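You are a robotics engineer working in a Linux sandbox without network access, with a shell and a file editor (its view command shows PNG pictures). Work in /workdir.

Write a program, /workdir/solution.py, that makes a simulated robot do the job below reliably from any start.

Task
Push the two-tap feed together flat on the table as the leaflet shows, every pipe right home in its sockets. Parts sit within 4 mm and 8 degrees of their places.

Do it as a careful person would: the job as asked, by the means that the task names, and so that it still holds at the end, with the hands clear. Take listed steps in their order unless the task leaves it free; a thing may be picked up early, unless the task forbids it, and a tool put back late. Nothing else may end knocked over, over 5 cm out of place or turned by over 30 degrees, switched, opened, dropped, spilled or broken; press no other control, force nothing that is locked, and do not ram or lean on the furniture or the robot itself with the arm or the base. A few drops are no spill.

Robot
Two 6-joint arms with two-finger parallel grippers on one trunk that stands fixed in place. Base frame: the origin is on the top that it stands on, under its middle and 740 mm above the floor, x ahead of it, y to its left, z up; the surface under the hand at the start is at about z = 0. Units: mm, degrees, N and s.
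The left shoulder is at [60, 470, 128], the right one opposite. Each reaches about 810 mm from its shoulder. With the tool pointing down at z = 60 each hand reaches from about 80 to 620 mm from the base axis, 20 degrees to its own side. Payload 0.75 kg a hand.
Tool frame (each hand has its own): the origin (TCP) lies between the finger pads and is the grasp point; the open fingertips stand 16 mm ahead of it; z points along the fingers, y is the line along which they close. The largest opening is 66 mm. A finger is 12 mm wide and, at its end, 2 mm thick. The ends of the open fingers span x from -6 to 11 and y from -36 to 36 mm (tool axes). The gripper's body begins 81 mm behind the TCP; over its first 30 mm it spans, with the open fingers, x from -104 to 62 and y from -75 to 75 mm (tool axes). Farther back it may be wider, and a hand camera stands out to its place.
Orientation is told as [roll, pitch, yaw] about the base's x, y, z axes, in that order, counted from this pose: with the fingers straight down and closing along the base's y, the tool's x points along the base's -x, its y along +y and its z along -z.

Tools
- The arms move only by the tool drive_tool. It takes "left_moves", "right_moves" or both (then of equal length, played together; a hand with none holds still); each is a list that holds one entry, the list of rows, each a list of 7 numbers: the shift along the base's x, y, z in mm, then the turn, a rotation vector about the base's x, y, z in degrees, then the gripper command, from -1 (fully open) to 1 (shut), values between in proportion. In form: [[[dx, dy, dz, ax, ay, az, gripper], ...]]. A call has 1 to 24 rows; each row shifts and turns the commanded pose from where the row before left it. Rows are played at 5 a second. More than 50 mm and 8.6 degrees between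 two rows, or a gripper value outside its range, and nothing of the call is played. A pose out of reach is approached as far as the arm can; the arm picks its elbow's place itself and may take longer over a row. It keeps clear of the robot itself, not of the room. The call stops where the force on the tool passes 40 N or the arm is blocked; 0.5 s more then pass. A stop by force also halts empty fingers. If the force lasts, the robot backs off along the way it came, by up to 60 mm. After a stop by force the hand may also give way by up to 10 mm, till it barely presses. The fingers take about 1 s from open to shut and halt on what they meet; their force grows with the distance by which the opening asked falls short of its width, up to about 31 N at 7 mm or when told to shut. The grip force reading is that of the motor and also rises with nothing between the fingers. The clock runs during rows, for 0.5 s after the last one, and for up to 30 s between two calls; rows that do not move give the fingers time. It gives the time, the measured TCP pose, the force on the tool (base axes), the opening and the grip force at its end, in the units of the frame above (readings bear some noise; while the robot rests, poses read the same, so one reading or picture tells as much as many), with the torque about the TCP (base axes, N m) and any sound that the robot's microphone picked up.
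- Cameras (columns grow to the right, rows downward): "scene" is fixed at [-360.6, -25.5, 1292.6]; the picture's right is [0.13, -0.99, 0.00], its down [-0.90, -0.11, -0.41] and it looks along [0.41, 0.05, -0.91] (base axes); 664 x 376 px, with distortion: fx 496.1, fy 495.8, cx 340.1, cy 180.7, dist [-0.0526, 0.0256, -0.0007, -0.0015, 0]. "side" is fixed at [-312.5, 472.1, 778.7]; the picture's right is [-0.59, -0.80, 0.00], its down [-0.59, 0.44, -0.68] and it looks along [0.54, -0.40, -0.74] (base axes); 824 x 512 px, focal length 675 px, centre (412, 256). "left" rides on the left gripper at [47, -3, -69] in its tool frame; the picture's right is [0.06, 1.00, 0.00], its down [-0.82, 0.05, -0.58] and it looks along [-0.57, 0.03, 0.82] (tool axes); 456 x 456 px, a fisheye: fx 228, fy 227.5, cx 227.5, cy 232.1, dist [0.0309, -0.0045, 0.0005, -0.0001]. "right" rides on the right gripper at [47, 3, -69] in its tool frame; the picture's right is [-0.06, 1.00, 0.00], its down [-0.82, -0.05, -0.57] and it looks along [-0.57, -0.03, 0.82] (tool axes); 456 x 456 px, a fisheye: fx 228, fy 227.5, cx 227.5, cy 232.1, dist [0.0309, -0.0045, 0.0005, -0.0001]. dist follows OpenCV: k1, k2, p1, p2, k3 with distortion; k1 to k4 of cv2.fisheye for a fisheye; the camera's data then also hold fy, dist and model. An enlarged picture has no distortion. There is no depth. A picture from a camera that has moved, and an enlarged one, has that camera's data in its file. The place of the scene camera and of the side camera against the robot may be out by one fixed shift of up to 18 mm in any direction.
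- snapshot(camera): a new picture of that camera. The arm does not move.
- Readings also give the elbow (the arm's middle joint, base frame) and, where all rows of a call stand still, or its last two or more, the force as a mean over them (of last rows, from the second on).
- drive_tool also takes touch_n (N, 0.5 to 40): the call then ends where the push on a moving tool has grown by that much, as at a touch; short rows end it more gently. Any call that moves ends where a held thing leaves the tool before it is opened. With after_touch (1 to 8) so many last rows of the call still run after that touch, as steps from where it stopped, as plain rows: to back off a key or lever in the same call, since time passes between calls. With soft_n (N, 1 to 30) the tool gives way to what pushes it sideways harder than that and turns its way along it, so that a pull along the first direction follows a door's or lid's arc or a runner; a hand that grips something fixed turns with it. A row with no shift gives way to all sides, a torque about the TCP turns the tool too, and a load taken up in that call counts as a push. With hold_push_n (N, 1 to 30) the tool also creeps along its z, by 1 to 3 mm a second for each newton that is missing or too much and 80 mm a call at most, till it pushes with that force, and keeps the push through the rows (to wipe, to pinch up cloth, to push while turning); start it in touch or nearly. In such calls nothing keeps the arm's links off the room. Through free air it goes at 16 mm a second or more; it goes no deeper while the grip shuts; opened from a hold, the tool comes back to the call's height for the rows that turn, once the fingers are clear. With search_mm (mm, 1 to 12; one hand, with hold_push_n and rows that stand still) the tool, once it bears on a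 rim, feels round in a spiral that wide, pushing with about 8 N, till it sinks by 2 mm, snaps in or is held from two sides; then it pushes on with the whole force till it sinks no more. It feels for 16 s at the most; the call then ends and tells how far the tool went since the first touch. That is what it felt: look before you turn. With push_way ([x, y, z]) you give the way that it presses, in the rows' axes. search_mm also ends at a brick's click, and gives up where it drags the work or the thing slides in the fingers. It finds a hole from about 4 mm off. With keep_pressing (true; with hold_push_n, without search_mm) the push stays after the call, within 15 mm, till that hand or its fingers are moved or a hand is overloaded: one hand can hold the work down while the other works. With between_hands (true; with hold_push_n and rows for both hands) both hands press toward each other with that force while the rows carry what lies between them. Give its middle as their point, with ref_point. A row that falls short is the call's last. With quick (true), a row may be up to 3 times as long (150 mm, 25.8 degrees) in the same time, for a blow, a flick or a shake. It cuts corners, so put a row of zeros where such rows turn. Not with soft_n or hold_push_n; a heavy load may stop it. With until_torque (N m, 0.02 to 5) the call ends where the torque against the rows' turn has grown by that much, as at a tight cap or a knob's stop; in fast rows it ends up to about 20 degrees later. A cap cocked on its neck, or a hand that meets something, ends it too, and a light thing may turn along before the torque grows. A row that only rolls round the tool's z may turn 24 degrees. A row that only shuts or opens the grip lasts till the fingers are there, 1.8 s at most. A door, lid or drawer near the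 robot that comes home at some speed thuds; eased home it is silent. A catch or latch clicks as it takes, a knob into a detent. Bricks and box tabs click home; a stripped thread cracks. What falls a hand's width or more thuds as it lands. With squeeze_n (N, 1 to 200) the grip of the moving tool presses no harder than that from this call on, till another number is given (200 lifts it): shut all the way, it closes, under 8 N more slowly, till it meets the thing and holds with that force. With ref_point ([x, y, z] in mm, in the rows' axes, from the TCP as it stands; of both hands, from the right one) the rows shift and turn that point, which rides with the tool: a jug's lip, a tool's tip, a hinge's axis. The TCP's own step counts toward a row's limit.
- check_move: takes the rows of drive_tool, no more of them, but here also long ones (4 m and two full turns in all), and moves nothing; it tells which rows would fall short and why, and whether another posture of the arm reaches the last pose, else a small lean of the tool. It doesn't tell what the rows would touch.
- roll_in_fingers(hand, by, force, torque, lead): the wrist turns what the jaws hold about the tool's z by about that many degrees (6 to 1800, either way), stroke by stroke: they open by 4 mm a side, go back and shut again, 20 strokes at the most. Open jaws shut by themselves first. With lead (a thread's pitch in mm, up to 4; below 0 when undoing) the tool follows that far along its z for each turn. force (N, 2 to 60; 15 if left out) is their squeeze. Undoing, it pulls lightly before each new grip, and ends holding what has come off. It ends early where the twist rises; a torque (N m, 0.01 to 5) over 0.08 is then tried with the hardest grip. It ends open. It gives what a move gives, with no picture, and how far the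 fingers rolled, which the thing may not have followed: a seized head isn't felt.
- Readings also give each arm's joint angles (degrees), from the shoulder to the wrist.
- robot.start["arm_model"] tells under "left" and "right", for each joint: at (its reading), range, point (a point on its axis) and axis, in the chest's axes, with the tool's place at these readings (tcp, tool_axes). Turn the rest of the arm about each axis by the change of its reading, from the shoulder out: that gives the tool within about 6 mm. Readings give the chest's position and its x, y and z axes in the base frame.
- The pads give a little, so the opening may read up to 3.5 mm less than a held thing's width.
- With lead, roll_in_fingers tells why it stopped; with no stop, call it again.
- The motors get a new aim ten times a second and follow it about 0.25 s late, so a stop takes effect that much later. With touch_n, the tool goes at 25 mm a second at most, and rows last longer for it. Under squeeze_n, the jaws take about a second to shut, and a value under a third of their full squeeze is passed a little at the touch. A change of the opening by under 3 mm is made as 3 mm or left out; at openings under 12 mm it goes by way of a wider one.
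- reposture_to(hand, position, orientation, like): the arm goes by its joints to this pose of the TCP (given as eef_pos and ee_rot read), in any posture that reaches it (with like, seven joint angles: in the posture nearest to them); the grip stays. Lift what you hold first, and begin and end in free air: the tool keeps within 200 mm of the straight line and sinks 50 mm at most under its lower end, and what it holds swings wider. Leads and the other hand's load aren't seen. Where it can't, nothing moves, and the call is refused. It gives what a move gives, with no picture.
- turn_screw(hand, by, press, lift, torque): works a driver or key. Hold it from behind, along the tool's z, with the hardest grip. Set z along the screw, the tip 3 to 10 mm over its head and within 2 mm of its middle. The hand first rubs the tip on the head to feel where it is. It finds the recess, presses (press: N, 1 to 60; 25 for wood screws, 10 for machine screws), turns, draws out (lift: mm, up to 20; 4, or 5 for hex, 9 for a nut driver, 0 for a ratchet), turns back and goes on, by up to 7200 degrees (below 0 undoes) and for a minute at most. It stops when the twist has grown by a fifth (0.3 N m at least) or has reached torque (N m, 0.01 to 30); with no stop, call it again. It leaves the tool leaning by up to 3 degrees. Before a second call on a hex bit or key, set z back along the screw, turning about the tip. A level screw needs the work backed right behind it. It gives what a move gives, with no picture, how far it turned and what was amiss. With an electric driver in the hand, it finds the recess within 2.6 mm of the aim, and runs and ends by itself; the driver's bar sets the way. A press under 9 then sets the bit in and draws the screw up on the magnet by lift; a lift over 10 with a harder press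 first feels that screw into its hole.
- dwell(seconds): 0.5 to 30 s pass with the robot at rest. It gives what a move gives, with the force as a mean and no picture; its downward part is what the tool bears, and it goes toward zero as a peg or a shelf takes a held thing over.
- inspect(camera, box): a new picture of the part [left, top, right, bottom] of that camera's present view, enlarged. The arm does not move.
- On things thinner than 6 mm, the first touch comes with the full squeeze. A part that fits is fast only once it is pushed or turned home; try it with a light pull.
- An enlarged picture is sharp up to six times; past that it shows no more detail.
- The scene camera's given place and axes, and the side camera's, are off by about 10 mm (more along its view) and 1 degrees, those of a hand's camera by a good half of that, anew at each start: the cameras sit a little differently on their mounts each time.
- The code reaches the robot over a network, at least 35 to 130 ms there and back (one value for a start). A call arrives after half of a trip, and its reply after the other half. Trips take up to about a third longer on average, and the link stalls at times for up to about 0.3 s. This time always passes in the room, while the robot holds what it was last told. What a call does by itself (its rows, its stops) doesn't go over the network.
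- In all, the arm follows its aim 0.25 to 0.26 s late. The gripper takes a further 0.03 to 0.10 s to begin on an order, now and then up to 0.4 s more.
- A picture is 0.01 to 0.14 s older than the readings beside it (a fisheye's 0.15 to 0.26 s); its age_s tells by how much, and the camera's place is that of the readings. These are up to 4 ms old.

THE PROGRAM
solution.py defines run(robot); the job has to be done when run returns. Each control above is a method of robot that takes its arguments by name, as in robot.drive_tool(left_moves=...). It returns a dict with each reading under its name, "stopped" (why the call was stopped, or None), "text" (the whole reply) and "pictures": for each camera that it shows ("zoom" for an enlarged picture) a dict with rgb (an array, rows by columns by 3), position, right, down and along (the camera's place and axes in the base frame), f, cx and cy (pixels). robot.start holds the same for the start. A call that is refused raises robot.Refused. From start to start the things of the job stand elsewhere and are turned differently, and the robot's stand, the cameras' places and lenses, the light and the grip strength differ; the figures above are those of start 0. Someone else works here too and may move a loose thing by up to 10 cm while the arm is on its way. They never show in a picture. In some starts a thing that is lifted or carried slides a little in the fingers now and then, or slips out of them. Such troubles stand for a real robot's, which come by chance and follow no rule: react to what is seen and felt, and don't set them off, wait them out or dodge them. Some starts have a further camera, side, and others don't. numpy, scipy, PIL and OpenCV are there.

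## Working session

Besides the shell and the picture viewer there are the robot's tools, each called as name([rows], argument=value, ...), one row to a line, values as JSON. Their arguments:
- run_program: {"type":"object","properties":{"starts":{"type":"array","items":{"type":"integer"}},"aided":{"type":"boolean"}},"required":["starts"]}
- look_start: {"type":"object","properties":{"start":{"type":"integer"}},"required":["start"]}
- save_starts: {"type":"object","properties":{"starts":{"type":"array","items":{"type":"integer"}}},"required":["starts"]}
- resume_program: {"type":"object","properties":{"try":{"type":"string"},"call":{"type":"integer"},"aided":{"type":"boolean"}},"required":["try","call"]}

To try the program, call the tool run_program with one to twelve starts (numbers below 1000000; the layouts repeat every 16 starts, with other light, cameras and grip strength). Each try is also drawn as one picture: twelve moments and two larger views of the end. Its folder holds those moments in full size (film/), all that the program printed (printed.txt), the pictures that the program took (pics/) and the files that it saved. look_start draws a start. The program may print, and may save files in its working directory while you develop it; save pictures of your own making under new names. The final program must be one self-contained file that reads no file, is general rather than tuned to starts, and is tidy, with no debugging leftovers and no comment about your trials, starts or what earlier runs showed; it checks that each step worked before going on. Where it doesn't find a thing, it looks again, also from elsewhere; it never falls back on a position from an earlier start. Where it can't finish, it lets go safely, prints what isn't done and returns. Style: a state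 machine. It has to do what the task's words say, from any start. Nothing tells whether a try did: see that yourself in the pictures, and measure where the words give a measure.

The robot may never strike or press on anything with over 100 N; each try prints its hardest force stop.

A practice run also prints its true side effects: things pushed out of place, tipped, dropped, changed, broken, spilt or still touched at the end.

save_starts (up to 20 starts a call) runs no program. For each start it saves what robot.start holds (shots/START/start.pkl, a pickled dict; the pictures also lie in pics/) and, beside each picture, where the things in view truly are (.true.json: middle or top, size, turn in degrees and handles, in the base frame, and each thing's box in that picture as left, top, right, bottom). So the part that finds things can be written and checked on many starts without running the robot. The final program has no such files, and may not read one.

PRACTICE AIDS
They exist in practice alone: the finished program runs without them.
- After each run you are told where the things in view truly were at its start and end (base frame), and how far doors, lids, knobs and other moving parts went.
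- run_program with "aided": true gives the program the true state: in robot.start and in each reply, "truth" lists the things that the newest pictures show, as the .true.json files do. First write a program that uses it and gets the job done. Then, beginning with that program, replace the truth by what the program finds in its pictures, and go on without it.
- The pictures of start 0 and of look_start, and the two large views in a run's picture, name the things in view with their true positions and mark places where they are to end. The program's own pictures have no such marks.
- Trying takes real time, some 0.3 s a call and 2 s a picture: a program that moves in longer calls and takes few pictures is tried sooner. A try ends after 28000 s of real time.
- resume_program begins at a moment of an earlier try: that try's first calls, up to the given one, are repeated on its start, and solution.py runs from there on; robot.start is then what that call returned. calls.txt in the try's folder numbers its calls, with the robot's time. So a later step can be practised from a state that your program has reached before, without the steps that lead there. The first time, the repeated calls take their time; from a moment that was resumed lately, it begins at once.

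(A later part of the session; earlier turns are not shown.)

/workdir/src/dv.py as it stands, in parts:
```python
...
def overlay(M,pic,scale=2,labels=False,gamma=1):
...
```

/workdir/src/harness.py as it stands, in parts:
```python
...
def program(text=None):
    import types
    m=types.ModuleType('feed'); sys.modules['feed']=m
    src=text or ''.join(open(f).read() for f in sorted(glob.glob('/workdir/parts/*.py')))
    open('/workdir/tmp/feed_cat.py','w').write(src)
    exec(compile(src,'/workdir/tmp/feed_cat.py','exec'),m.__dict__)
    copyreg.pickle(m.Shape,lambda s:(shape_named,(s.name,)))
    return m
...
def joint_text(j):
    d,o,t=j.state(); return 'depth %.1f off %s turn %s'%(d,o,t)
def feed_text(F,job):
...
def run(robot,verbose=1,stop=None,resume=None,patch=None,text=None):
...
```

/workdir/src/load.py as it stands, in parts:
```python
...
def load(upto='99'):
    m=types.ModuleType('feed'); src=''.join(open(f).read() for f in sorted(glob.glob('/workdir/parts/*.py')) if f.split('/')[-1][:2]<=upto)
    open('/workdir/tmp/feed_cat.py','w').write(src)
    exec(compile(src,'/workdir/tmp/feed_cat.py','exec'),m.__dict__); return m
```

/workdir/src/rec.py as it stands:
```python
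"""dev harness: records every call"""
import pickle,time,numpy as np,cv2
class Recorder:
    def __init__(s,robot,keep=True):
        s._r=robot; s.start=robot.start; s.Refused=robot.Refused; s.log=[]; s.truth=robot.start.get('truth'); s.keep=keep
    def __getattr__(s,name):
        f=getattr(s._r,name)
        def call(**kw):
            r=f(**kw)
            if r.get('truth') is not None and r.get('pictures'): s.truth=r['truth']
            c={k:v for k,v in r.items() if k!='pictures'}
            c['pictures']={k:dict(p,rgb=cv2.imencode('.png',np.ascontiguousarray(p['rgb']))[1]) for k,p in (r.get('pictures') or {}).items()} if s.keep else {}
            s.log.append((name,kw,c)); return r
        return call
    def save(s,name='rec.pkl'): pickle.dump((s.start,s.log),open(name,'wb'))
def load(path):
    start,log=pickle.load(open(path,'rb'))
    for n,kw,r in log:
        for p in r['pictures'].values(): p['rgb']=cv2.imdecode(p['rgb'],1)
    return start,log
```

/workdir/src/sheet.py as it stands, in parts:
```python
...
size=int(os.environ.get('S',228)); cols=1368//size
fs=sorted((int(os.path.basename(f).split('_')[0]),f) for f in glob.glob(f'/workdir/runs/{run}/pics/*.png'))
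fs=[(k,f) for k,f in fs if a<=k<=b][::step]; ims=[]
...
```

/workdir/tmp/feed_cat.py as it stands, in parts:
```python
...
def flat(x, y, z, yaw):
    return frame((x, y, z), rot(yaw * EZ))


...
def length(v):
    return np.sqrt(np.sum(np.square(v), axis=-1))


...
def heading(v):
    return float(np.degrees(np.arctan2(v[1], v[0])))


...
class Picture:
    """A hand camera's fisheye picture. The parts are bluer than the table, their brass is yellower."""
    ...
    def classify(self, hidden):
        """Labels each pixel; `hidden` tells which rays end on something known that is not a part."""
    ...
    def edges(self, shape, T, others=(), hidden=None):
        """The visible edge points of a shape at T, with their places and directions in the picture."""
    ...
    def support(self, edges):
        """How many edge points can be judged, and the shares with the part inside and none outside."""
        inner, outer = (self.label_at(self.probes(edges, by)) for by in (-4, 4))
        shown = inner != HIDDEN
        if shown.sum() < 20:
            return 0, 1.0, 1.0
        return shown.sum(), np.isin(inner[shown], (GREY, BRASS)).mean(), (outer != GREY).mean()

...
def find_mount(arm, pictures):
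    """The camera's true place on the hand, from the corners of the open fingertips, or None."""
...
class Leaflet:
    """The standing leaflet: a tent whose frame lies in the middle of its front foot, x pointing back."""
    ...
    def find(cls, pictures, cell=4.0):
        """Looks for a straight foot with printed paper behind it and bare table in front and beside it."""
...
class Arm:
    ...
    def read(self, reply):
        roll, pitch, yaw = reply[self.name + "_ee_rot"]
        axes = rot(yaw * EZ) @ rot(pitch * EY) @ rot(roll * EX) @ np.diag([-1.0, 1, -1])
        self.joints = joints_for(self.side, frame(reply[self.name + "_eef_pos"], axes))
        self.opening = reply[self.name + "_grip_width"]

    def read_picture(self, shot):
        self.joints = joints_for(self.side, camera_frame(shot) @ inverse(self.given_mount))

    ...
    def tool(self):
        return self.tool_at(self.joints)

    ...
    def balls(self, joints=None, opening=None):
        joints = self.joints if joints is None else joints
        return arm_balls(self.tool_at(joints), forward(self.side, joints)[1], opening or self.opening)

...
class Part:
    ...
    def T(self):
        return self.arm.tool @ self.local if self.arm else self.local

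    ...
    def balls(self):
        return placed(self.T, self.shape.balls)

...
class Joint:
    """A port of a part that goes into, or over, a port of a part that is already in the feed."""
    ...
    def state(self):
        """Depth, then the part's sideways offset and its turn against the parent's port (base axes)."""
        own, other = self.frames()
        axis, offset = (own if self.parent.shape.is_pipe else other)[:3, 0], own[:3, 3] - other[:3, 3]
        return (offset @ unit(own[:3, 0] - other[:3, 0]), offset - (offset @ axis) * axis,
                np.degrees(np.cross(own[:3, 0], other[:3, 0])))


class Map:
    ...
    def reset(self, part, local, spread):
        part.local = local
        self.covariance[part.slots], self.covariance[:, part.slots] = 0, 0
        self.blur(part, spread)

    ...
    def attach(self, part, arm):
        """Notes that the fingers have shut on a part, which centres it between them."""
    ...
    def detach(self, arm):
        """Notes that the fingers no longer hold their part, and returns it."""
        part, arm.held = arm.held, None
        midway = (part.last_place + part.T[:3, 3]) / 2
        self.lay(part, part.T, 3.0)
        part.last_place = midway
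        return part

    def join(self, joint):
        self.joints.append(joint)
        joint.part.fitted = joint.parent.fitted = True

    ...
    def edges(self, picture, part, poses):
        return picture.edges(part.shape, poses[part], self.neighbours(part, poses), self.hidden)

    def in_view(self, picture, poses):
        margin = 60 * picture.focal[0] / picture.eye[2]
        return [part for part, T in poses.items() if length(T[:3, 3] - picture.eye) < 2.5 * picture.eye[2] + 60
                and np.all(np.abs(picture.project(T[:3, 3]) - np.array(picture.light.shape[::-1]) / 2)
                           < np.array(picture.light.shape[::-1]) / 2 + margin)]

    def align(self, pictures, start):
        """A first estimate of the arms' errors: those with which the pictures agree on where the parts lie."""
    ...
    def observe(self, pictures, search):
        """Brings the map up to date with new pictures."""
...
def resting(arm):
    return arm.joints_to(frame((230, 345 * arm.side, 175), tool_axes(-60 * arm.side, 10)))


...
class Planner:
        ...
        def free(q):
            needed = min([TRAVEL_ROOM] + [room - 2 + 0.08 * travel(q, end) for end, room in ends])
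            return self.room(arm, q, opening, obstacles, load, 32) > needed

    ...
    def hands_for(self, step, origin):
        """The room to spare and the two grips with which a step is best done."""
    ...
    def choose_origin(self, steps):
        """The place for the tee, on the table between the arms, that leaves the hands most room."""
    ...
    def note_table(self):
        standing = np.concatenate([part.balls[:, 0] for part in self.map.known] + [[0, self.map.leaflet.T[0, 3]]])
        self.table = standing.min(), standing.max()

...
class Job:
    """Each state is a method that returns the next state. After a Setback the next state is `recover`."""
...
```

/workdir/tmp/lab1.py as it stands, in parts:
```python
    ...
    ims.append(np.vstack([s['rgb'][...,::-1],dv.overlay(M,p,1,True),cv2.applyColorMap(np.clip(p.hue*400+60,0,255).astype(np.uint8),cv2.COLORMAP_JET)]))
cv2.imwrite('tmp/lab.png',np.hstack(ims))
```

save_starts(starts=[7057,7058,7059,7060,7061,7062,7063,7064,7065,7066,7067,7068,7069,7070,7071,7072,7073,7074,7075,7076])

```text
shots/7057: start.pkl, pics/000_scene.true.json, pics/000_right.true.json, pics/000_left.true.json, pics/000_side.true.json
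shots/7058: start.pkl, pics/000_scene.true.json, pics/000_right.true.json, pics/000_left.true.json, pics/000_side.true.json
shots/7059: start.pkl, pics/000_scene.true.json, pics/000_right.true.json, pics/000_left.true.json, pics/000_side.true.json
shots/7060: start.pkl, pics/000_scene.true.json, pics/000_right.true.json, pics/000_left.true.json, pics/000_side.true.json
shots/7061: start.pkl, pics/000_scene.true.json, pics/000_right.true.json, pics/000_left.true.json, pics/000_side.true.json
shots/7062: start.pkl, pics/000_scene.true.json, pics/000_right.true.json, pics/000_left.true.json, pics/000_side.true.json
shots/7063: start.pkl, pics/000_scene.true.json, pics/000_right.true.json, pics/000_left.true.json, pics/000_side.true.json
shots/7064: start.pkl, pics/000_scene.true.json, pics/000_right.true.json, pics/000_left.true.json, pics/000_side.true.json
shots/7065: start.pkl, pics/000_scene.true.json, pics/000_right.true.json, pics/000_left.true.json, pics/000_side.true.json
shots/7066: start.pkl, pics/000_scene.true.json, pics/000_right.true.json, pics/000_left.true.json, pics/000_side.true.json
shots/7067: start.pkl, pics/000_scene.true.json, pics/000_right.true.json, pics/000_left.true.json, pics/000_side.true.json
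shots/7068: start.pkl, pics/000_scene.true.json, pics/000_right.true.json, pics/000_left.true.json, pics/000_side.true.json
shots/7069: start.pkl, pics/000_scene.true.json, pics/000_right.true.json, pics/000_left.true.json, pics/000_side.true.json
shots/7070: start.pkl, pics/000_scene.true.json, pics/000_right.true.json, pics/000_left.true.json, pics/000_side.true.json
shots/7071: start.pkl, pics/000_scene.true.json, pics/000_right.true.json, pics/000_left.true.json, pics/000_side.true.json
shots/7072: start.pkl, pics/000_scene.true.json, pics/000_right.true.json, pics/000_left.true.json, pics/000_side.true.json
shots/7073: start.pkl, pics/000_scene.true.json, pics/000_right.true.json, pics/000_left.true.json, pics/000_side.true.json
shots/7074: start.pkl, pics/000_scene.true.json, pics/000_right.true.json, pics/000_left.true.json, pics/000_side.true.json
shots/7075: start.pkl, pics/000_scene.true.json, pics/000_right.true.json, pics/000_left.true.json, pics/000_side.true.json
shots/7076: start.pkl, pics/000_scene.true.json, pics/000_right.true.json, pics/000_left.true.json, pics/000_side.true.json
```

save_starts(starts=[7077,7078,7079,7080,7081,7082,7083,7084,7085,7086,7087,7088,7089,7090,7091,7092,7093,7094,7095,7096])

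```text
shots/7077: start.pkl, pics/000_scene.true.json, pics/000_right.true.json, pics/000_left.true.json, pics/000_side.true.json
shots/7078: start.pkl, pics/000_scene.true.json, pics/000_right.true.json, pics/000_left.true.json, pics/000_side.true.json
shots/7079: start.pkl, pics/000_scene.true.json, pics/000_right.true.json, pics/000_left.true.json, pics/000_side.true.json
shots/7080: start.pkl, pics/000_scene.true.json, pics/000_right.true.json, pics/000_left.true.json, pics/000_side.true.json
shots/7081: start.pkl, pics/000_scene.true.json, pics/000_right.true.json, pics/000_left.true.json, pics/000_side.true.json
shots/7082: start.pkl, pics/000_scene.true.json, pics/000_right.true.json, pics/000_left.true.json, pics/000_side.true.json
shots/7083: start.pkl, pics/000_scene.true.json, pics/000_right.true.json, pics/000_left.true.json, pics/000_side.true.json
shots/7084: start.pkl, pics/000_scene.true.json, pics/000_right.true.json, pics/000_left.true.json, pics/000_side.true.json
shots/7085: start.pkl, pics/000_scene.true.json, pics/000_right.true.json, pics/000_left.true.json, pics/000_side.true.json
shots/7086: start.pkl, pics/000_scene.true.json, pics/000_right.true.json, pics/000_left.true.json, pics/000_side.true.json
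shots/7087: start.pkl, pics/000_scene.true.json, pics/000_right.true.json, pics/000_left.true.json, pics/000_side.true.json
shots/7088: start.pkl, pics/000_scene.true.json, pics/000_right.true.json, pics/000_left.true.json, pics/000_side.true.json
shots/7089: start.pkl, pics/000_scene.true.json, pics/000_right.true.json, pics/000_left.true.json, pics/000_side.true.json
shots/7090: start.pkl, pics/000_scene.true.json, pics/000_right.true.json, pics/000_left.true.json, pics/000_side.true.json
shots/7091: start.pkl, pics/000_scene.true.json, pics/000_right.true.json, pics/000_left.true.json, pics/000_side.true.json
shots/7092: start.pkl, pics/000_scene.true.json, pics/000_right.true.json, pics/000_left.true.json, pics/000_side.true.json
shots/7093: start.pkl, pics/000_scene.true.json, pics/000_right.true.json, pics/000_left.true.json, pics/000_side.true.json
shots/7094: start.pkl, pics/000_scene.true.json, pics/000_right.true.json, pics/000_left.true.json, pics/000_side.true.json
shots/7095: start.pkl, pics/000_scene.true.json, pics/000_right.true.json, pics/000_left.true.json, pics/000_side.true.json
shots/7096: start.pkl, pics/000_scene.true.json, pics/000_right.true.json, pics/000_left.true.json, pics/000_side.true.json
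```

```bash
cd /workdir; cat > tmp/camstats.py <<'EOF'
import glob,os,cv2,numpy as np,pickle
rows=[]
for d in sorted(glob.glob('/workdir/shots/*')):
    for side in('left','right'):
        im=cv2.imread(f'{d}/pics/000_{side}.png')[...,::-1].astype(float)
        c=im[60:400,170:300]; l=c.mean(2); b=c[l>np.percentile(l,40)]
        med=np.median(b,0); fin=im[300:330,60:110].mean((0,1))
        g=cv2.GaussianBlur(im.mean(2),(0,0),2); res=(im.mean(2)-g)[60:400,170:300]; noise=1.48*np.median(np.abs(res))
        gx=np.hypot(cv2.Sobel(im.mean(2),6,1,0),cv2.Sobel(im.mean(2),6,0,1))[200:300,40:150]/8
        sharp=np.percentile(gx,99)/max(1,np.percentile(im.mean(2)[200:300,40:150],90)-np.percentile(im.mean(2)[200:300,40:150],10))
        rows.append((os.path.basename(d),side,np.mean(c[...,0]>=250),med.mean(),np.log(med[:2].mean()/med[2]),np.log(med[0]/med[1]),noise/med.mean()*100,sharp,fin.mean()))
names='clip light hue rg noise sharp finger'.split()
for i,n in enumerate(names):
    r=sorted(rows,key=lambda r:r[2+i]); v=[x[2+i] for x in r]
    print(n,np.percentile(v,[0,5,50,95,100]).round(2),'low',' '.join('%s%s:%.2f'%(x[0],x[1][0],x[2+i]) for x in r[:4]),'high',' '.join('%s%s:%.2f'%(x[0],x[1][0],x[2+i]) for x in r[::-1][:10 if i<2 else 4]))
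pick=[]
for i,end,n in ((0,-1,8),(1,0,4),(2,0,3),(2,-1,2),(3,0,1),(3,-1,1),(4,-1,2),(5,0,3)):
    r=sorted(rows,key=lambda r:r[2+i])[::-1 if end else 1]; pick+=[(x,names[i]) for x in r[:n]]
ims=[]
for x,n in pick:
    im=cv2.resize(cv2.imread(f'/workdir/shots/{x[0]}/pics/000_{x[1]}.png'),(228,228),interpolation=cv2.INTER_AREA); cv2.putText(im,x[0]+x[1][0]+' '+n,(2,12),0,.45,(0,0,255),1); ims.append(im)
cv2.imwrite('/workdir/tmp/sheet.png',np.vstack([np.hstack(ims[i:i+6]) for i in range(0,24,6)]))
EOF
python tmp/camstats.py
```

```text
clip [0.   0.   0.   0.03 0.82] low 0l:0.00 0r:0.00 1l:0.00 10l:0.00 high 5208r:0.82 2r:0.46 7049r:0.32 7023l:0.20 7019l:0.08 7085r:0.07 7032r:0.07 7012r:0.05 7016l:0.05 7064r:0.04
light [133.   144.92 179.   209.67 236.  ] low 7094l:133.00 7041r:134.67 7026l:136.33 7093l:138.00 high 5208r:236.00 7023l:235.33 7049r:232.67 7085r:231.33 2r:225.33 7078r:224.00 7096l:221.67 7010r:219.00 7025l:214.67 7076l:212.67
hue [0.02 0.09 0.21 0.37 0.48] low 7018l:0.02 7072r:0.03 7023l:0.03 7003l:0.06 high 7031l:0.48 7015l:0.45 7006l:0.44 7034r:0.41
rg [-0.05  0.    0.06  0.11  0.19] low 7l:-0.05 7037r:-0.02 7040r:-0.02 7072r:-0.02 high 7015l:0.19 7031l:0.15 7006l:0.15 7079r:0.14
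noise [0.39 0.53 0.95 1.73 2.27] low 7083r:0.39 7035r:0.39 7066r:0.45 2r:0.46 high 7091l:2.27 7027l:2.05 7075l:1.89 14l:1.87
sharp [0.26 0.29 0.39 0.5  1.04] low 7069r:0.26 7061l:0.26 7083r:0.26 7085r:0.27 high 7046l:1.04 7094l:0.87 7014l:0.75 7095l:0.70
finger [ 11.51  20.73  41.27  78.61 126.26] low 7026l:11.51 7029l:17.03 7089l:17.74 7087l:18.84 high 7025l:126.26 7096l:122.38 7049r:113.28 7018l:104.71
```

View /workdir/tmp/sheet.png

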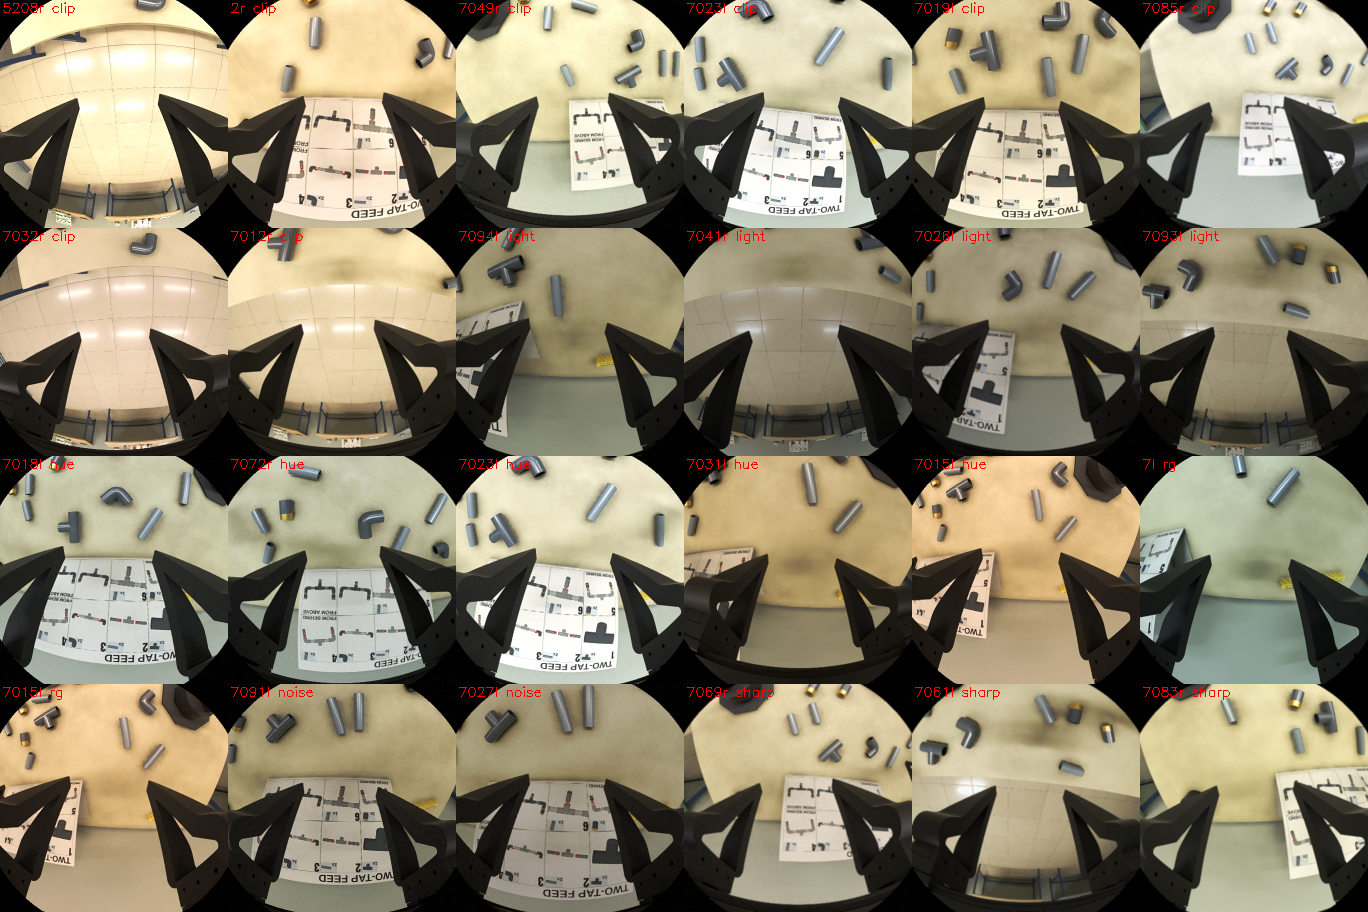

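```bash
cd /workdir; cat > src/fromfiles.py <<'EOF'
"""shots from a try's pics/ folder"""
import glob,os,json,cv2,numpy as np,pickle,types
def shot(f):
    s=json.load(open(f[:-3]+'json')); s['rgb']=cv2.imread(f)[...,::-1].copy(); return s
def shots(run,a=1,b=10**6):
    fs=sorted((int(os.path.basename(f).split('_')[0]),f) for f in glob.glob(f'/workdir/runs/{run}/pics/*.png'))
    return [(k,f.split('_')[-1][:-4],shot(f)) for k,f in fs if a<=k<=b]
def Robot(F,run):
    return types.SimpleNamespace(start=pickle.load(open('/workdir/shots/%s/start.pkl'%run.split('start')[1],'rb')))
def picture(F,M,name,s):
    a=M.arms[name=='right']; a.read_picture(s); p=F.Picture(s,a); p.classify(M.hidden); return p
def surveyed(F,run):
    job=F.Job(Robot(F,run)); M=job.map; S=shots(run,1,90)
    pics=[picture(F,M,n,s) for _,n,s in S[:12]]
    for a in M.arms: a.mount=F.find_mount(a,[p for p in pics if p.arm is a]); a.calibrated=True
    for start in (50,15): M.align(pics,start)
    pics=[]
    for _,n,s in S[12:24]: pics.append(picture(F,M,n,s)); M.observe(pics[-1:],F.SEARCH)
    M.leaflet=F.Leaflet.find(pics); job.last=S[23][0]; job.pics=pics
    return job
def assembled(F,job,T):
    M=job.map; free=list(M.parts); job.origin=T
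    for s in job.steps:
        s.part=next(p for p in free if p.shape is s.shape); free.remove(s.part); M.reset(s.part,T@s.place,[3,3,1,1,1,2]); s.part.last_place=s.part.T[:3,3]
        if s.parent: M.join(F.Joint(s.part,s.port,s.parent.part,s.parent_port))
EOF
cat > tmp/r5213.py <<'EOF'
import sys,traceback; sys.path[:0]=['src','tmp']
import harness,fromfiles as ff,dv,numpy as np,cv2,pickle
F=harness.program(); run='039_start5213'
job=ff.surveyed(F,run); M=job.map; print(len(M.known),M.leaflet.T[:3,3])
ff.assembled(F,job,F.flat(192.5,2.7,16,-89))
lose=M.lose
def lose2(p): print('  LOSE',p.shape.name,[f.name for f in traceback.extract_stack()[-3:-1]]); lose(p)
M.lose=lose2
B=job.steps[-1].part; J=M.joints[-1]; ims=[]
for k,n,s in ff.shots(run,661,int(sys.argv[1]) if len(sys.argv)>1 else 733):
    a=M.arms[n=='right']; a.read_picture(s)
    if k in (678,705,729):
        a.opening=31; M.attach(min((p for p in M.known if not p.shape.is_pipe),key=lambda p:F.length(p.balls[:,:3]-a.tool[:3,3]).min()),a)
    if k in (686,714,738):
        for b in M.arms:
            if b.held: b.joints=b.last; M.detach(b); b.opening=66
        a.read_picture(s)
    o=M.arms[n=='left']; o.joints=F.resting(o)
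    p=ff.picture(F,M,n,s); a.last=a.joints
    if B.local is not None:
        poses={q:q.T for q in M.known}; e=M.edges(p,B,poses); print(k,n,'support',p.support(e),len(e['point']),'inview',B in M.in_view(p,poses),'dist %.0f h %.0f'%(F.length(B.T[:3,3]-p.eye),p.eye[2]),'depth %.1f'%J.state()[0])
    if k in (725,729,731,733): ims.append(dv.overlay(M,p,1,True))
    M.observe([p],F.SEARCH)
cv2.imwrite('tmp/lab.png',np.hstack(ims))
EOF
OMP_NUM_THREADS=1 python tmp/r5213.py
```

```text
9 [ 436. -132.    0.]
661 left support (np.int64(43), np.float64(1.0), np.float64(0.9534883720930233)) 43 inview True dist 244 h 178 depth 27.7
663 left support (np.int64(49), np.float64(1.0), np.float64(1.0)) 49 inview True dist 173 h 170 depth 27.8
667 right support (np.int64(22), np.float64(1.0), np.float64(1.0)) 22 inview True dist 246 h 174 depth 27.5
669 right support (np.int64(49), np.float64(1.0), np.float64(1.0)) 49 inview True dist 177 h 174 depth 27.4
674 left support (0, 1.0, 1.0) 0 inview True dist 257 h 155 depth 27.3
678 left support (0, 1.0, 1.0) 0 inview True dist 217 h 102 depth 27.3
680 left support (0, 1.0, 1.0) 0 inview True dist 213 h 102 depth 27.0
682 left support (0, 1.0, 1.0) 0 inview True dist 213 h 102 depth 27.7
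686 left support (np.int64(42), np.float64(1.0), np.float64(1.0)) 42 inview True dist 243 h 173 depth 27.7
688 left support (np.int64(48), np.float64(1.0), np.float64(1.0)) 48 inview True dist 177 h 169 depth 27.7
695 right support (np.int64(24), np.float64(1.0), np.float64(1.0)) 24 inview True dist 244 h 176 depth 27.8
697 right support (np.int64(49), np.float64(1.0), np.float64(1.0)) 49 inview True dist 174 h 171 depth 27.8
701 right support (0, 1.0, 1.0) 0 inview True dist 261 h 158 depth 27.3
705 right support (0, 1.0, 1.0) 0 inview True dist 215 h 104 depth 27.3
707 right support (0, 1.0, 1.0) 0 inview True dist 213 h 105 depth 27.6
714 left support (np.int64(26), np.float64(0.5), np.float64(1.0)) 26 inview True dist 237 h 170 depth 27.7
716 left support (np.int64(49), np.float64(1.0), np.float64(1.0)) 49 inview True dist 174 h 172 depth 27.8
719 right support (np.int64(25), np.float64(0.8), np.float64(1.0)) 25 inview True dist 244 h 176 depth 27.4
722 right support (np.int64(49), np.float64(1.0), np.float64(1.0)) 49 inview True dist 175 h 171 depth 27.7
725 left support (np.int64(49), np.float64(0.673469387755102), np.float64(1.0)) 49 inview True dist 193 h 157 depth 27.3
729 left support (np.int64(20), np.float64(0.05), np.float64(1.0)) 22 inview True dist 137 h 103 depth 27.3
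731 left support (np.int64(20), np.float64(0.1), np.float64(1.0)) 21 inview True dist 135 h 103 depth 27.9
  LOSE short pipe ['observe', 'forget_absent']
```

View /workdir/tmp/lab.png

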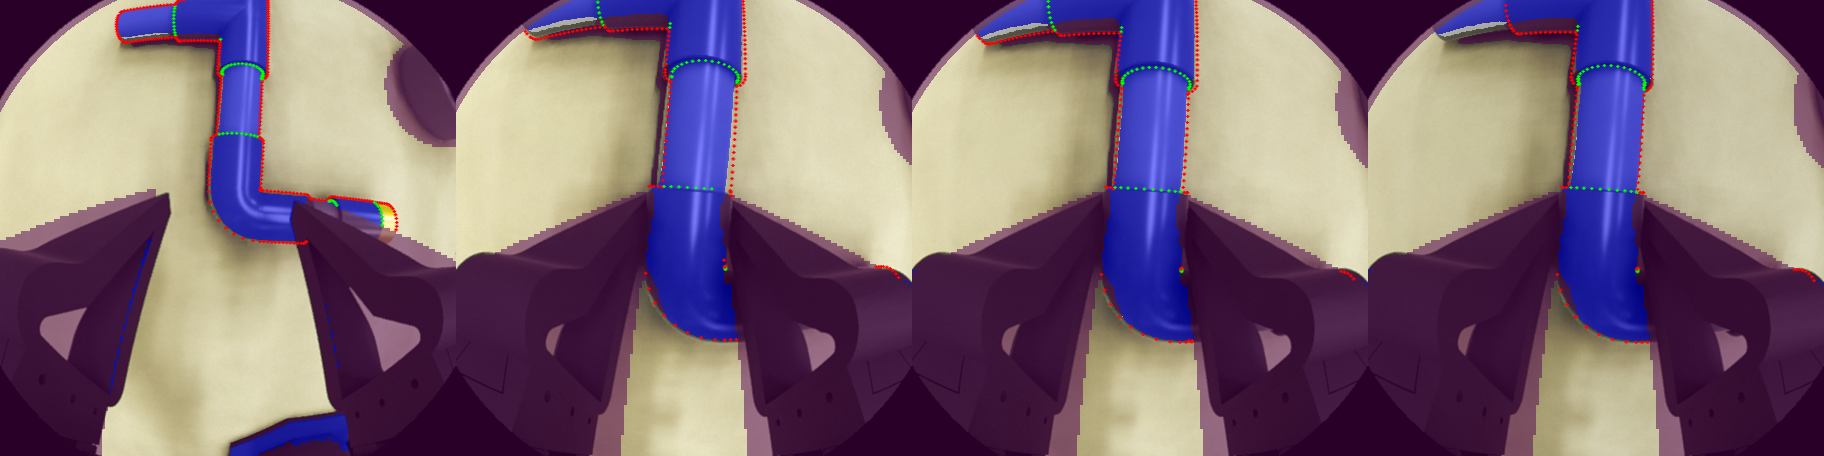

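```bash
cd /workdir; cat > tmp/pos.py <<'EOF'
import glob,os,json,sys
run,a,b=sys.argv[1],int(sys.argv[2]),int(sys.argv[3])
fs=sorted((int(os.path.basename(f).split('_')[0]),f) for f in glob.glob(f'/workdir/runs/{run}/pics/*.json'))
print(' '.join('%d%s(%d,%d,%d)'%(k,f.split('_')[-1][0],*json.load(open(f))['position']) for k,f in fs if a<=k<=b))
EOF
python tmp/pos.py 039_start5212 60 930 | fold -w 4000 | cut -c1-9000 | python -c "
import sys,re
t=sys.stdin.read().replace('\n','')
w=t.split()
print(len(w)); print(' '.join(x for x in w if int(x.split(',')[-1][:-1])>185))"; python - <<'EOF'
import cv2
im=cv2.imread('/workdir/runs/039_start5208/pics/274_right.png')[...,::-1]
print(im[150,60:460:16].tolist())
EOF
```

```text
243
61r(188,-274,267) 64l(208,199,294) 66r(210,-192,294) 70l(162,128,204) 79r(18,-67,202)
[[255, 255, 253], [254, 254, 249], [255, 255, 250], [254, 254, 249], [255, 255, 249], [255, 255, 246], [253, 253, 229], [254, 254, 218], [254, 228, 173], [120, 114, 103], [248, 244, 243], [105, 105, 103], [101, 95, 83], [205, 174, 120], [247, 221, 157], [253, 231, 168], [254, 233, 170], [253, 227, 165], [131, 114, 87], [173, 173, 165], [179, 179, 173], [191, 164, 117], [203, 175, 120], [209, 183, 124], [78, 66, 47]]
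```

View /workdir/runs/039_start5212/film.png

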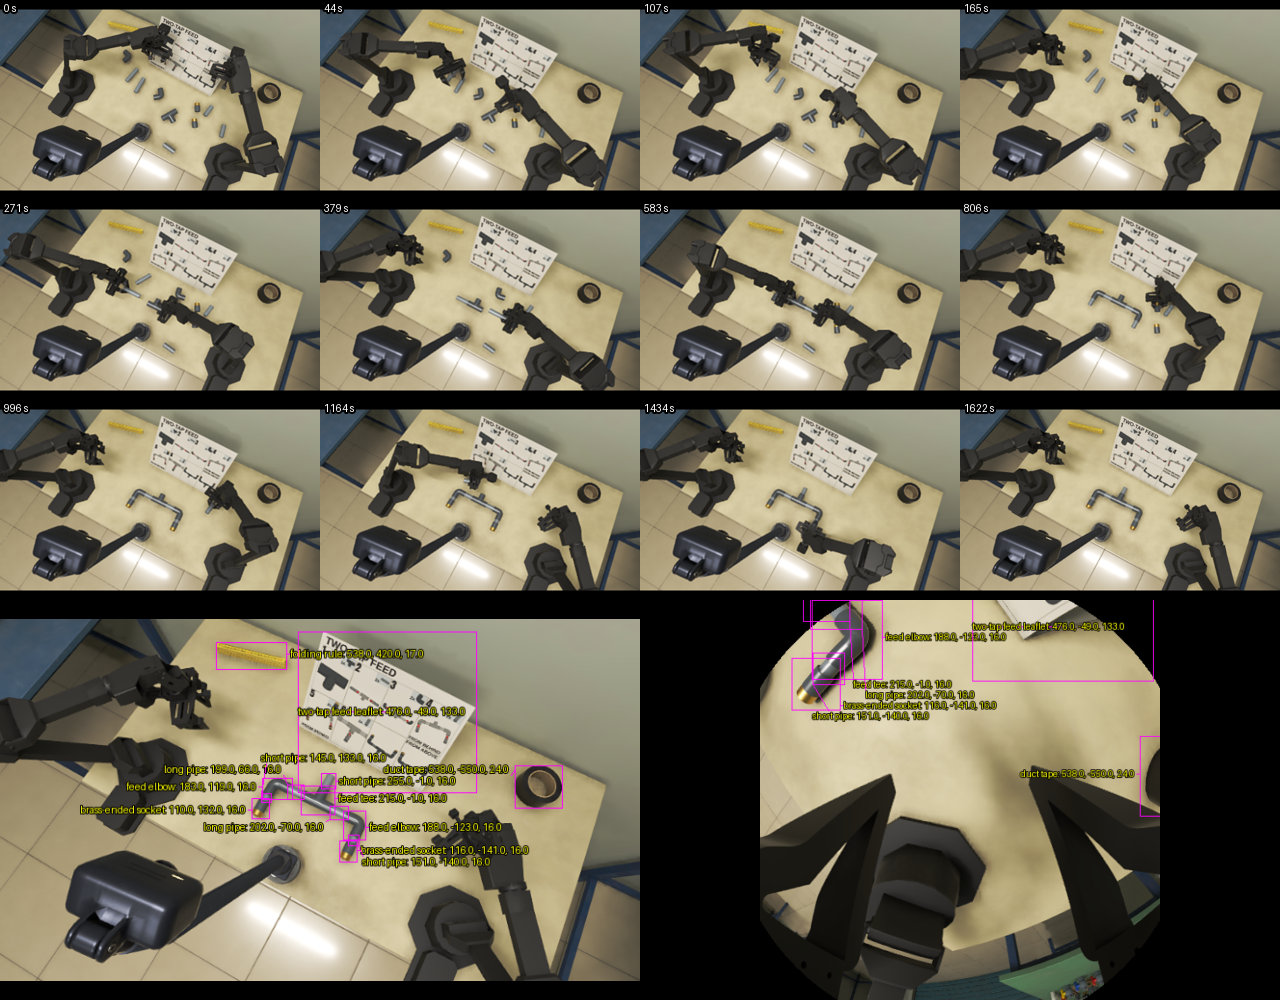

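```bash
cd /workdir; python tmp/pos.py 039_start5212 560 930; sed -n 1,60p tmp/mock.py
```

```text
562l(124,140,107) 563r(222,100,104) 567l(98,141,167) 568r(222,75,161) 574r(171,-245,167) 583r(52,-151,154) 585l(205,-84,155) 589r(52,-151,154) 590l(200,-117,105) 592r(52,-151,154) 593l(204,-117,108) 596r(82,-157,103) 597l(204,-117,108) 600r(90,-159,102) 601l(205,-117,108) 605r(100,-158,102) 606l(205,-117,109) 611r(122,-160,101) 612l(209,-117,108) 616l(210,-92,164) 617r(93,-158,160) 621r(281,-269,159) 628r(301,-271,163) 634r(301,-268,163) 636r(261,-264,158) 643r(341,40,143) 648r(342,39,153) 651l(329,5,155) 661l(305,88,159) 666l(304,89,155) 668l(303,88,162) 674l(303,87,157) 679l(307,89,157) 684r(322,65,144) 693r(313,67,162) 698r(313,70,149) 699r(313,70,150) 710r(292,101,172) 716r(290,104,149) 720l(286,113,153) 728l(279,107,163) 733l(279,105,158) 737r(300,100,154) 746r(295,101,160) 751r(297,101,156) 755l(283,113,155) 762l(281,105,158) 768l(281,107,158) 770l(276,108,160) 778l(278,107,156) 783l(279,107,159) 784l(279,107,159) 791l(279,107,158) 796l(277,105,159) 797l(276,105,159) 804l(280,106,160) 810l(277,105,160) 814r(300,102,151) 823r(293,102,162) 829r(296,100,145) 833l(281,112,154) 839l(288,-4,167) 841r(220,-106,147) 847l(288,-4,168) 848r(221,-57,104) 850l(282,-6,104) 851r(221,-57,104) 854l(273,-3,105) 855r(221,-57,104) 858l(264,-4,105) 859r(220,-57,104) 864l(241,-2,107) 865r(219,-55,106) 869l(253,-2,177) 870r(217,-90,164) 873l(189,90,181) 876l(122,79,166) 880r(171,-169,167) 882r(232,-81,169) 885r(95,-162,150) 889r(124,-162,95) 891r(126,-160,96) 893r(126,-158,95) 901l(159,160,171) 903l(222,71,170) 906r(173,-169,167) 908r(232,-81,167) 913l(97,147,150) 918l(121,141,101) 920l(121,138,101) 924l(114,116,167) 926l(181,51,171)
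"""runs the job's logic without robot or vision"""
import sys,io,contextlib; sys.path.insert(0,'tmp')
import plan; from plan import *
F=plan.F=load.load('99')
class Rob:
    class Refused(Exception): pass
def run(n,verbose=False,jitter=0,seed=0):
    M,T=setup(n); rng=np.random.default_rng(seed)
    if jitter:
        for p in M.known:
            for _ in range(20):
                old=p.local; p.local=F.stepped(old,np.r_[rng.normal(0,jitter,2),0,0,0,rng.normal(0,jitter)])
                if F.gaps(p.balls,np.vstack([F.FIXED_BALLS]+[o.balls for o in M.known if o is not p])).min()>18 and M.leaflet.gap(p.balls)>30: break
                p.local=old
    r=Rob(); r.start=pickle.load(open(f'shots/{n}/start.pkl','rb')); job=F.Job(r)
    rig=job.rig; job.map=rig.map=M; job.arms=rig.arms=M.arms; job.planner=rig.planner=F.Planner(M)
    log=[]; worst=[0]
    for a in M.arms:
        a.calibrated=True; a.joints=F.resting(a)
        def rows(path,pace,a=a): return [('to',path[-1])]
        a.rows=rows
    def play(rows):
        for a,rr in rows.items():
            if rr[0][0]=='to':
                q=rr[0][1]; old=a.joints; a.joints=q; worst[0]=max(worst[0],q[1])
                if a.held and job.joint and job.joint.part is a.held and not a.held.fitted and F.length(job.joint.state()[1])<3 and job.joint.state()[0]>job.step.depth: a.joints=a.joints_to(job.aim(job.step.depth))
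            a.opening=(1-a.grip)*33
            if a.grip==1:
                p=min(M.known,key=lambda p:F.length(p.balls[:,:3]-a.tool[:3,3]).min()-2*p.shape.radius); a.opening=2*p.shape.radius-1.2
    def look(*arms,**k):
        for p in M.known: p.seen,p.agreement=99,1
        if job.joint and job.joint.parent.shape.is_pipe: job.joint.parent.local[2,3]=18
    rig.play=lambda rows,**k:play(rows); rig.look=look; rig.relax=lambda *a:None
    for name in 'clear relay carry fetch nudge recover lay_down inspect'.split():
        def w(f=getattr(job,name),name=name):
            log.append(name[:3]+(job.grip.arm.name[0].upper() if name in('carry','fetch') else ''))
            if verbose: print(name,job.step.name,job.part.shape.name,job.part.T[:2,3],job.goal[:2,3])
            if name=='inspect':
                for s in job.steps: s.part.local[2,3]=16
            return f()
        setattr(job,name,w)
    t=time.time(); out=io.StringIO()
    with contextlib.redirect_stdout(sys.stdout if verbose else out): job.run(job.decide)
    print(n,'X0 %.0f'%job.origin[0,3],'carries',sum(l.startswith('car') for l in log),'j2max %.0f'%worst[0],'%.0fs'%(time.time()-t),[x[:60] for x in sorted(set(out.getvalue().split('\n')))[1:]],flush=True)
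if __name__=='__main__':
    for n in map(int,sys.argv[3:]): run(n,sys.argv[1]=='v',float(sys.argv[2]))
```

```bash
cd /workdir; cat > tmp/o5212.py <<'EOF'
import sys; sys.path[:0]=['src','tmp']
import harness,fromfiles as ff,dv,numpy as np,cv2,pickle
F=harness.program()
for run in sys.argv[1:]:
    job=ff.surveyed(F,run); M=job.map; P=job.planner; P.note_table()
    print(run,len(M.known),'leaflet',M.leaflet.T[:2,3],F.heading(M.leaflet.T[:3,0]),'table',P.table,'origin',P.choose_origin(job.steps)[0,3])
    for x in range(130,221,10):
        o=F.flat(x,0,16,-90); h=[P.hands_for(s,o) for s in job.steps[1:]]
        print(x,' '.join('%5.0f/%2.0f'%(r,np.degrees(np.arccos(-g.T[2,2]))) for r,g,_ in h))
EOF
OMP_NUM_THREADS=1 python tmp/o5212.py 039_start5212; python tmp/pos.py 039_start5212 70 300; python - <<'EOF'
import json,glob
for n in range(16):
    L=[t for f in glob.glob(f'/workdir/shots/{n}/pics/*.true.json') for t in (lambda j:j if isinstance(j,list) else j.get('things',[]))(json.load(open(f))) if 'leaflet' in t['name']]
    print(n,L[0]['centre'] if L else None,L[0]['yaw'] if L else None,end='; ')
EOF
```

```text
039_start5212 9 leaflet [392. -40.] -2.0 table (np.float64(0.0), np.float64(392.0)) origin 160.0
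130    11/25    15/25    11/25    15/25    -1/25     5/25    -1/25     5/25     7/25
140    15/25    15/25    15/25    15/25    -1/25     6/25    -1/25     8/25    -1/17
150    15/25    15/25    15/25    15/25     1/25     6/25     1/25    11/25    -1/17
160    15/25    15/25    15/25    15/25     5/25     6/25     5/25    14/25    -1/17
170    15/25    15/25    15/25    15/25     6/25     6/25     8/25    15/25    -9/17
180    15/25    15/25    15/25    15/25     6/25     6/25    11/25    15/25   -10/10
190    15/25    15/25    15/25    15/25     6/25     6/25    13/25    15/25   -13/10
200    15/25    15/25    15/25    15/25     6/25     6/25    15/25    15/25   -22/10
210    15/25    15/25    15/25    15/25     6/25     6/25    15/25    15/25   -31/10
220    15/25    15/25    15/25    15/25     6/25     6/25    15/25    15/25   -36/25
70l(162,128,204) 79r(18,-67,202) 81r(307,32,149) 89r(282,-162,155) 94r(283,-159,151) 100l(105,-45,152) 110l(163,-74,158) 115l(164,-72,157) 119l(278,148,158) 126l(318,123,155) 131l(320,122,156) 134l(221,230,159) 144l(163,163,161) 146r(185,-61,155) 150l(163,163,162) 151r(181,-27,100) 155l(170,133,105) 156r(181,-27,101) 159l(170,125,106) 160r(181,-27,101) 163l(171,124,106) 164r(181,-27,101) 168l(169,124,106) 169r(181,-27,101) 173l(168,114,105) 174r(181,-27,101) 180l(170,92,104) 181r(181,-28,101) 185l(165,115,164) 186r(177,-53,162) 191l(284,142,153) 198l(165,-123,155) 204l(169,-119,157) 211r(217,-141,165) 220r(180,-160,166) 222l(176,62,155) 228r(179,-161,165) 229l(172,25,101) 232r(181,-136,104) 233l(172,25,102) 237r(182,-125,107) 238l(172,25,102) 241r(182,-116,105) 242l(172,25,102) 247r(183,-93,103) 248l(173,27,102) 252l(169,50,163) 253r(177,-115,165) 258l(354,295,161) 264l(170,161,168) 267r(190,-59,157) 271l(170,160,168) 272r(186,-27,101) 275l(170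,160,168) 276r(187,-28,103) 279l(175,137,107) 280r(187,-29,103) 283l(176,128,108) 284r(187,-29,103) 287l(176,128,108) 288r(187,-29,103) 290l(174,128,108) 291r(187,-29,104) 296l(174,117,105) 297r(188,-29,104)
0 [535.0, 70.0, 133.0] -91.0; 1 None None; 2 [524.0, -83.0, 133.0] -95.0; 3 [521.0, 66.0, 133.0] -91.0; 4 None None; 5 None None; 6 [503.0, -101.0, 133.0] -80.0; 7 [522.0, -82.0, 133.0] -84.0; 8 None None; 9 [530.0, -1.0, 133.0] -90.0; 10 [515.0, 164.0, 133.0] -84.0; 11 [514.0, -25.0, 133.0] -84.0; 12 [476.0, -49.0, 133.0] -93.0; 13 [520.0, -135.0, 133.0] -93.0; 14 [515.0, -95.0, 133.0] -85.0; 15 [524.0, -64.0, 133.0] -95.0; 
```

```bash
cd /workdir; for r in runs/038_*; do echo -n "$(basename $r): "; grep DECIDE $r/log.txt | sed -E 's/.*DECIDE ([a-z]+) ([a-z]+).*tee \[ *([-0-9.]+) +([-0-9.]+) *\] ([-0-9.]+).*/\3,\4,\5/' | grep -v DECIDE | awk -F, '{s=sprintf("%.0f,%.0f,%.0f",$1,$2,$3+90); if(s!=p) printf "%s | ",s; p=s}'; echo; done; grep -n "HOLD right short" -A42 runs/038_start5203/log.txt | cut -c1-170 | head -60
```

```text
038_start5200: 169,-3,0 | 169,-2,0 | 170,-1,0 | 184,-18,2 | 185,-18,4 | 186,-19,2 | 187,-18,4 | 190,-21,2 | 190,-21,3 | 188,-25,3 | 191,-28,3 | 
038_start5201: 169,-1,1 | 169,-0,1 | 171,-5,1 | 174,-6,0 | 173,-6,1 | 175,-17,2 | 175,-19,3 | 180,-20,1 | 186,-18,4 | 187,-16,4 | 188,-16,4 | 189,-13,5 | 189,-12,5 | 189,-9,5 | 189,-10,6 | 
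038_start5202: 152,-1,0 | 156,-1,1 | 155,-1,1 | 155,-0,1 | 156,-0,1 | 158,1,-1 | 163,-6,0 | 163,-7,0 | 167,-4,0 | 168,-4,-0 | 168,-4,-1 | 172,-4,2 | 173,-4,1 | 176,-4,-1 | 178,-3,1 | 178,-3,0 | 181,-0,1 | 181,0,1 | 181,1,1 | 182,-0,1 | 
038_start5203: 170,1,-0 | 172,0,1 | 172,1,1 | 173,2,1 | 171,-2,2 | 171,-1,2 | 166,-2,2 | 166,-3,1 | 167,-2,2 | 166,-1,2 | 166,0,2 | 165,1,3 | 
038_start5204: 201,-0,0 | 206,-6,-0 | 208,-4,-1 | 213,-14,-0 | 216,-1,-0 | 217,-2,-1 | 217,-1,-1 | 218,-0,0 | 218,-2,0 | 217,-2,0 | 218,1,0 | 218,4,1 | 218,6,1 | 216,5,1 | 
038_start5205: 191,-1,0 | 191,-1,1 | 198,-5,-1 | 198,-4,-1 | 199,-4,-1 | 199,-4,0 | 199,-3,0 | 203,-8,1 | 204,-2,3 | 205,-3,1 | 206,-3,1 | 206,-1,1 | 206,-3,2 | 207,-3,2 | 210,-1,3 | 207,1,4 | 207,2,4 | 207,3,4 | 
038_start5206: 162,-2,-1 | 163,-1,-1 | 165,-2,-1 | 163,-15,-0 | 163,-16,-0 | 160,-16,0 | 166,-17,-3 | 168,-16,-2 | 168,-16,-1 | 171,-21,-3 | 169,-21,-5 | 169,-24,-4 | 169,-25,-4 | 
038_start5207: 159,-1,-0 | 161,-8,1 | 161,-7,1 | 167,-7,1 | 178,-18,0 | 178,-17,0 | 180,-21,1 | 183,-22,-2 | 184,-20,-1 | 186,-23,-2 | 187,-23,-1 | 190,-24,-1 | 189,-24,-1 | 189,-23,-1 | 191,-24,-2 | 
327:[432] HOLD right short pipe short pipe right  (647s) 
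328-     move 433 l n=3 miss [11.6  4.1 -6.6  1.1 -0.3  1. ] F [-1.2  1.1 -0.1]
329-   look 434 l seen 21/0.84 depth -37.8 off [ 0.  -4.7 55.6] turn [ 0.  -0.2  1.6] z 16.0 par 66/0.79 known 10
330-     move 435 l n=1 miss [ 1.4  2.3 -0.4  0.3  0.   0.1] F [0.2 0.6 0.1]
331-     move 436 l n=1 miss [ 1.5  1.1  0.3  0.1 -0.1  0.5] F [0.  2.1 0. ]
332-     move 437 l n=1 miss [ 0.3 -0.3  0.9 -0.4 -0.  -0. ] F [ 0.3  1.  -0.5]
333-   look 440 r+l seen 59/0.92 depth -38.5 off [ 0.2 -3.7 55.3] turn [ 0.  -0.4  1.4] z 16.4 par 82/0.66 known 10
334-     move 441 r n=1 miss [-1.1 -0.4  0.6 -0.3  0.4  0.4] F [ 0.   0.9 -1.3]
335-[441] LINE_UP right short pipe short pipe right  (662s) 
336-   look 443 r+l seen 75/0.77 depth -14.1 off [ 0.  -0.1 -0. ] turn [0.  0.1 0.4] z 16.5 par 86/0.59 known 10
337-     move 444 r n=1 miss [-0.1 -0.3 -0.5  0.1  0.   0.1] F [-1.1  3.6 -1.8]
338-   look 446 r+l seen 78/0.85 depth -5.3 off [-0.  -0.1 -0.7] turn [ 0.  -0.1  0.1] z 16.5 par 87/0.67 known 10
339-[446] ENTER right short pipe short pipe right  (670s) 
340-     move 447 r n=1 miss [-0.1 -0.7 -0.7 -0.2 -0.1  0.2] F [-1.   1.9 -0.5]
341-   look 450 r+l seen 52/0.83 depth 5.5 off [ 0.  -0.1  0.6] turn [-0.   0.1 -0.5] z 16.4 par 89/0.70 known 10
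342-[450] SLIDE_ON right short pipe short pipe right  (682s) 
343-[452] PUSH right short pipe short pipe right  (689s) 
344-   look 456 r+l seen 34/0.89 depth 28.6 off [ 0.  -0.1  0.7] turn [ 0.  -0.   0.2] z 16.4 par 71/0.61 known 10
345-[456] RELEASE right short pipe short pipe right  (695s) 
346-   look 461 l+r seen 69/0.72 known 10
347-[461] DECIDE right short pipe short pipe right  (701s) tee [165.8  -1.7] -88.5  le 1.9(-1.9,-0.7,0.4) re 0.4(0.4,-0.9,-0.7) lsp -0.1(-1.5,-0.6,0.5) rsp 0.5(-0.5,-1.5,
348-[461] RELAY left socket socket   (701s) 
349-[461] CARRY left socket socket right  (703s) 
350-     move 462 l n=3 miss [-3.6 -6.5  5.4 -1.4 -1.3 -1.3] F [ 1.1 -0.3  0.9]
351-     move 464 r n=1 miss [ 2.7 -1.1  0.8  0.8 -1.9 -0.3] F [ 1.3  2.3 -0.2]
352-   look 465 r seen 75/0.85 known 10
353-     move 466 r n=1 miss [-1.8 -2.4 -0.7  0.2  0.2 -0.1] F [-0.4 -0.1 -1.1]
354-     move 467 r n=1 miss [ 1.3  0.4 -0.1 -0.2  0.1  0.1] F [0.7 0.8 0.5]
355-     move 470 r n=1 miss [-2.  -0.5 -2.6 -0.2 -0.3  0. ] F [-0.3 -2.1 -0.1]
356-   look 471 r seen 82/0.87 known 10
357-     move 472 r n=1 miss [-0.5  0.4 -0.3  0.  -0.2  0.1] F [ 0.3 -1.1 -1.5]
358-     move 473 r n=1 miss [ 0.9 -1.2  1.2  0.1  0.  -0.1] F [-0.5 -1.3 -0.1]
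359-   look 476 r seen 75/0.85 known 10
360-[476] DECIDE left socket socket right  (721s) tee [166.   -1.7] -88.4  le 2.1(-2.1,-0.6,0.3) re 0.6(0.6,-1.3,-0.8) lsp 0.1(-1.8,-0.6,0.4) rsp 0.8(-0.5,-2.2,-1.3)
361-[476] FETCH left socket socket left  (721s) 
362-     move 477 r n=1 miss [ 1.5  1.2  8.5 -0.9 -0.1  0. ] F [1.1 1.4 1.4]
363-     move 478 l n=1 miss [14.3  2.1 -6.7 -0.9  0.4  1.2] F [-2.6  5.5 -1. ]
364-   look 479 l seen 77/0.87 known 10
365-     move 480 l n=1 miss [-0.3  0.7  1.4 -0.  -0.2  0. ] F [-1.6  6.6 -0.4]
366-     move 481 l n=1 miss [ 0.4  0.5 -1.5  0.2  0.   0.1] F [ 0.2  2.6 -0.6]
367-     move 482 l n=1 miss [ 0.6 -0.5 -1.1 -0.2 -0.1  0. ] F [-0.4 -0.2 -1.1]
368-     move 487 l n=3 miss [-2.3  2.5  7.9  1.9  1.8  0.6] F [ 0.9  4.3 -1.3]
369-   look 488 l seen 52/0.91 depth -41.0 off [ 1.6  1.5 65.3] turn [-0.   1.5  0.9] z 15.9 par 38/0.75 known 10
```

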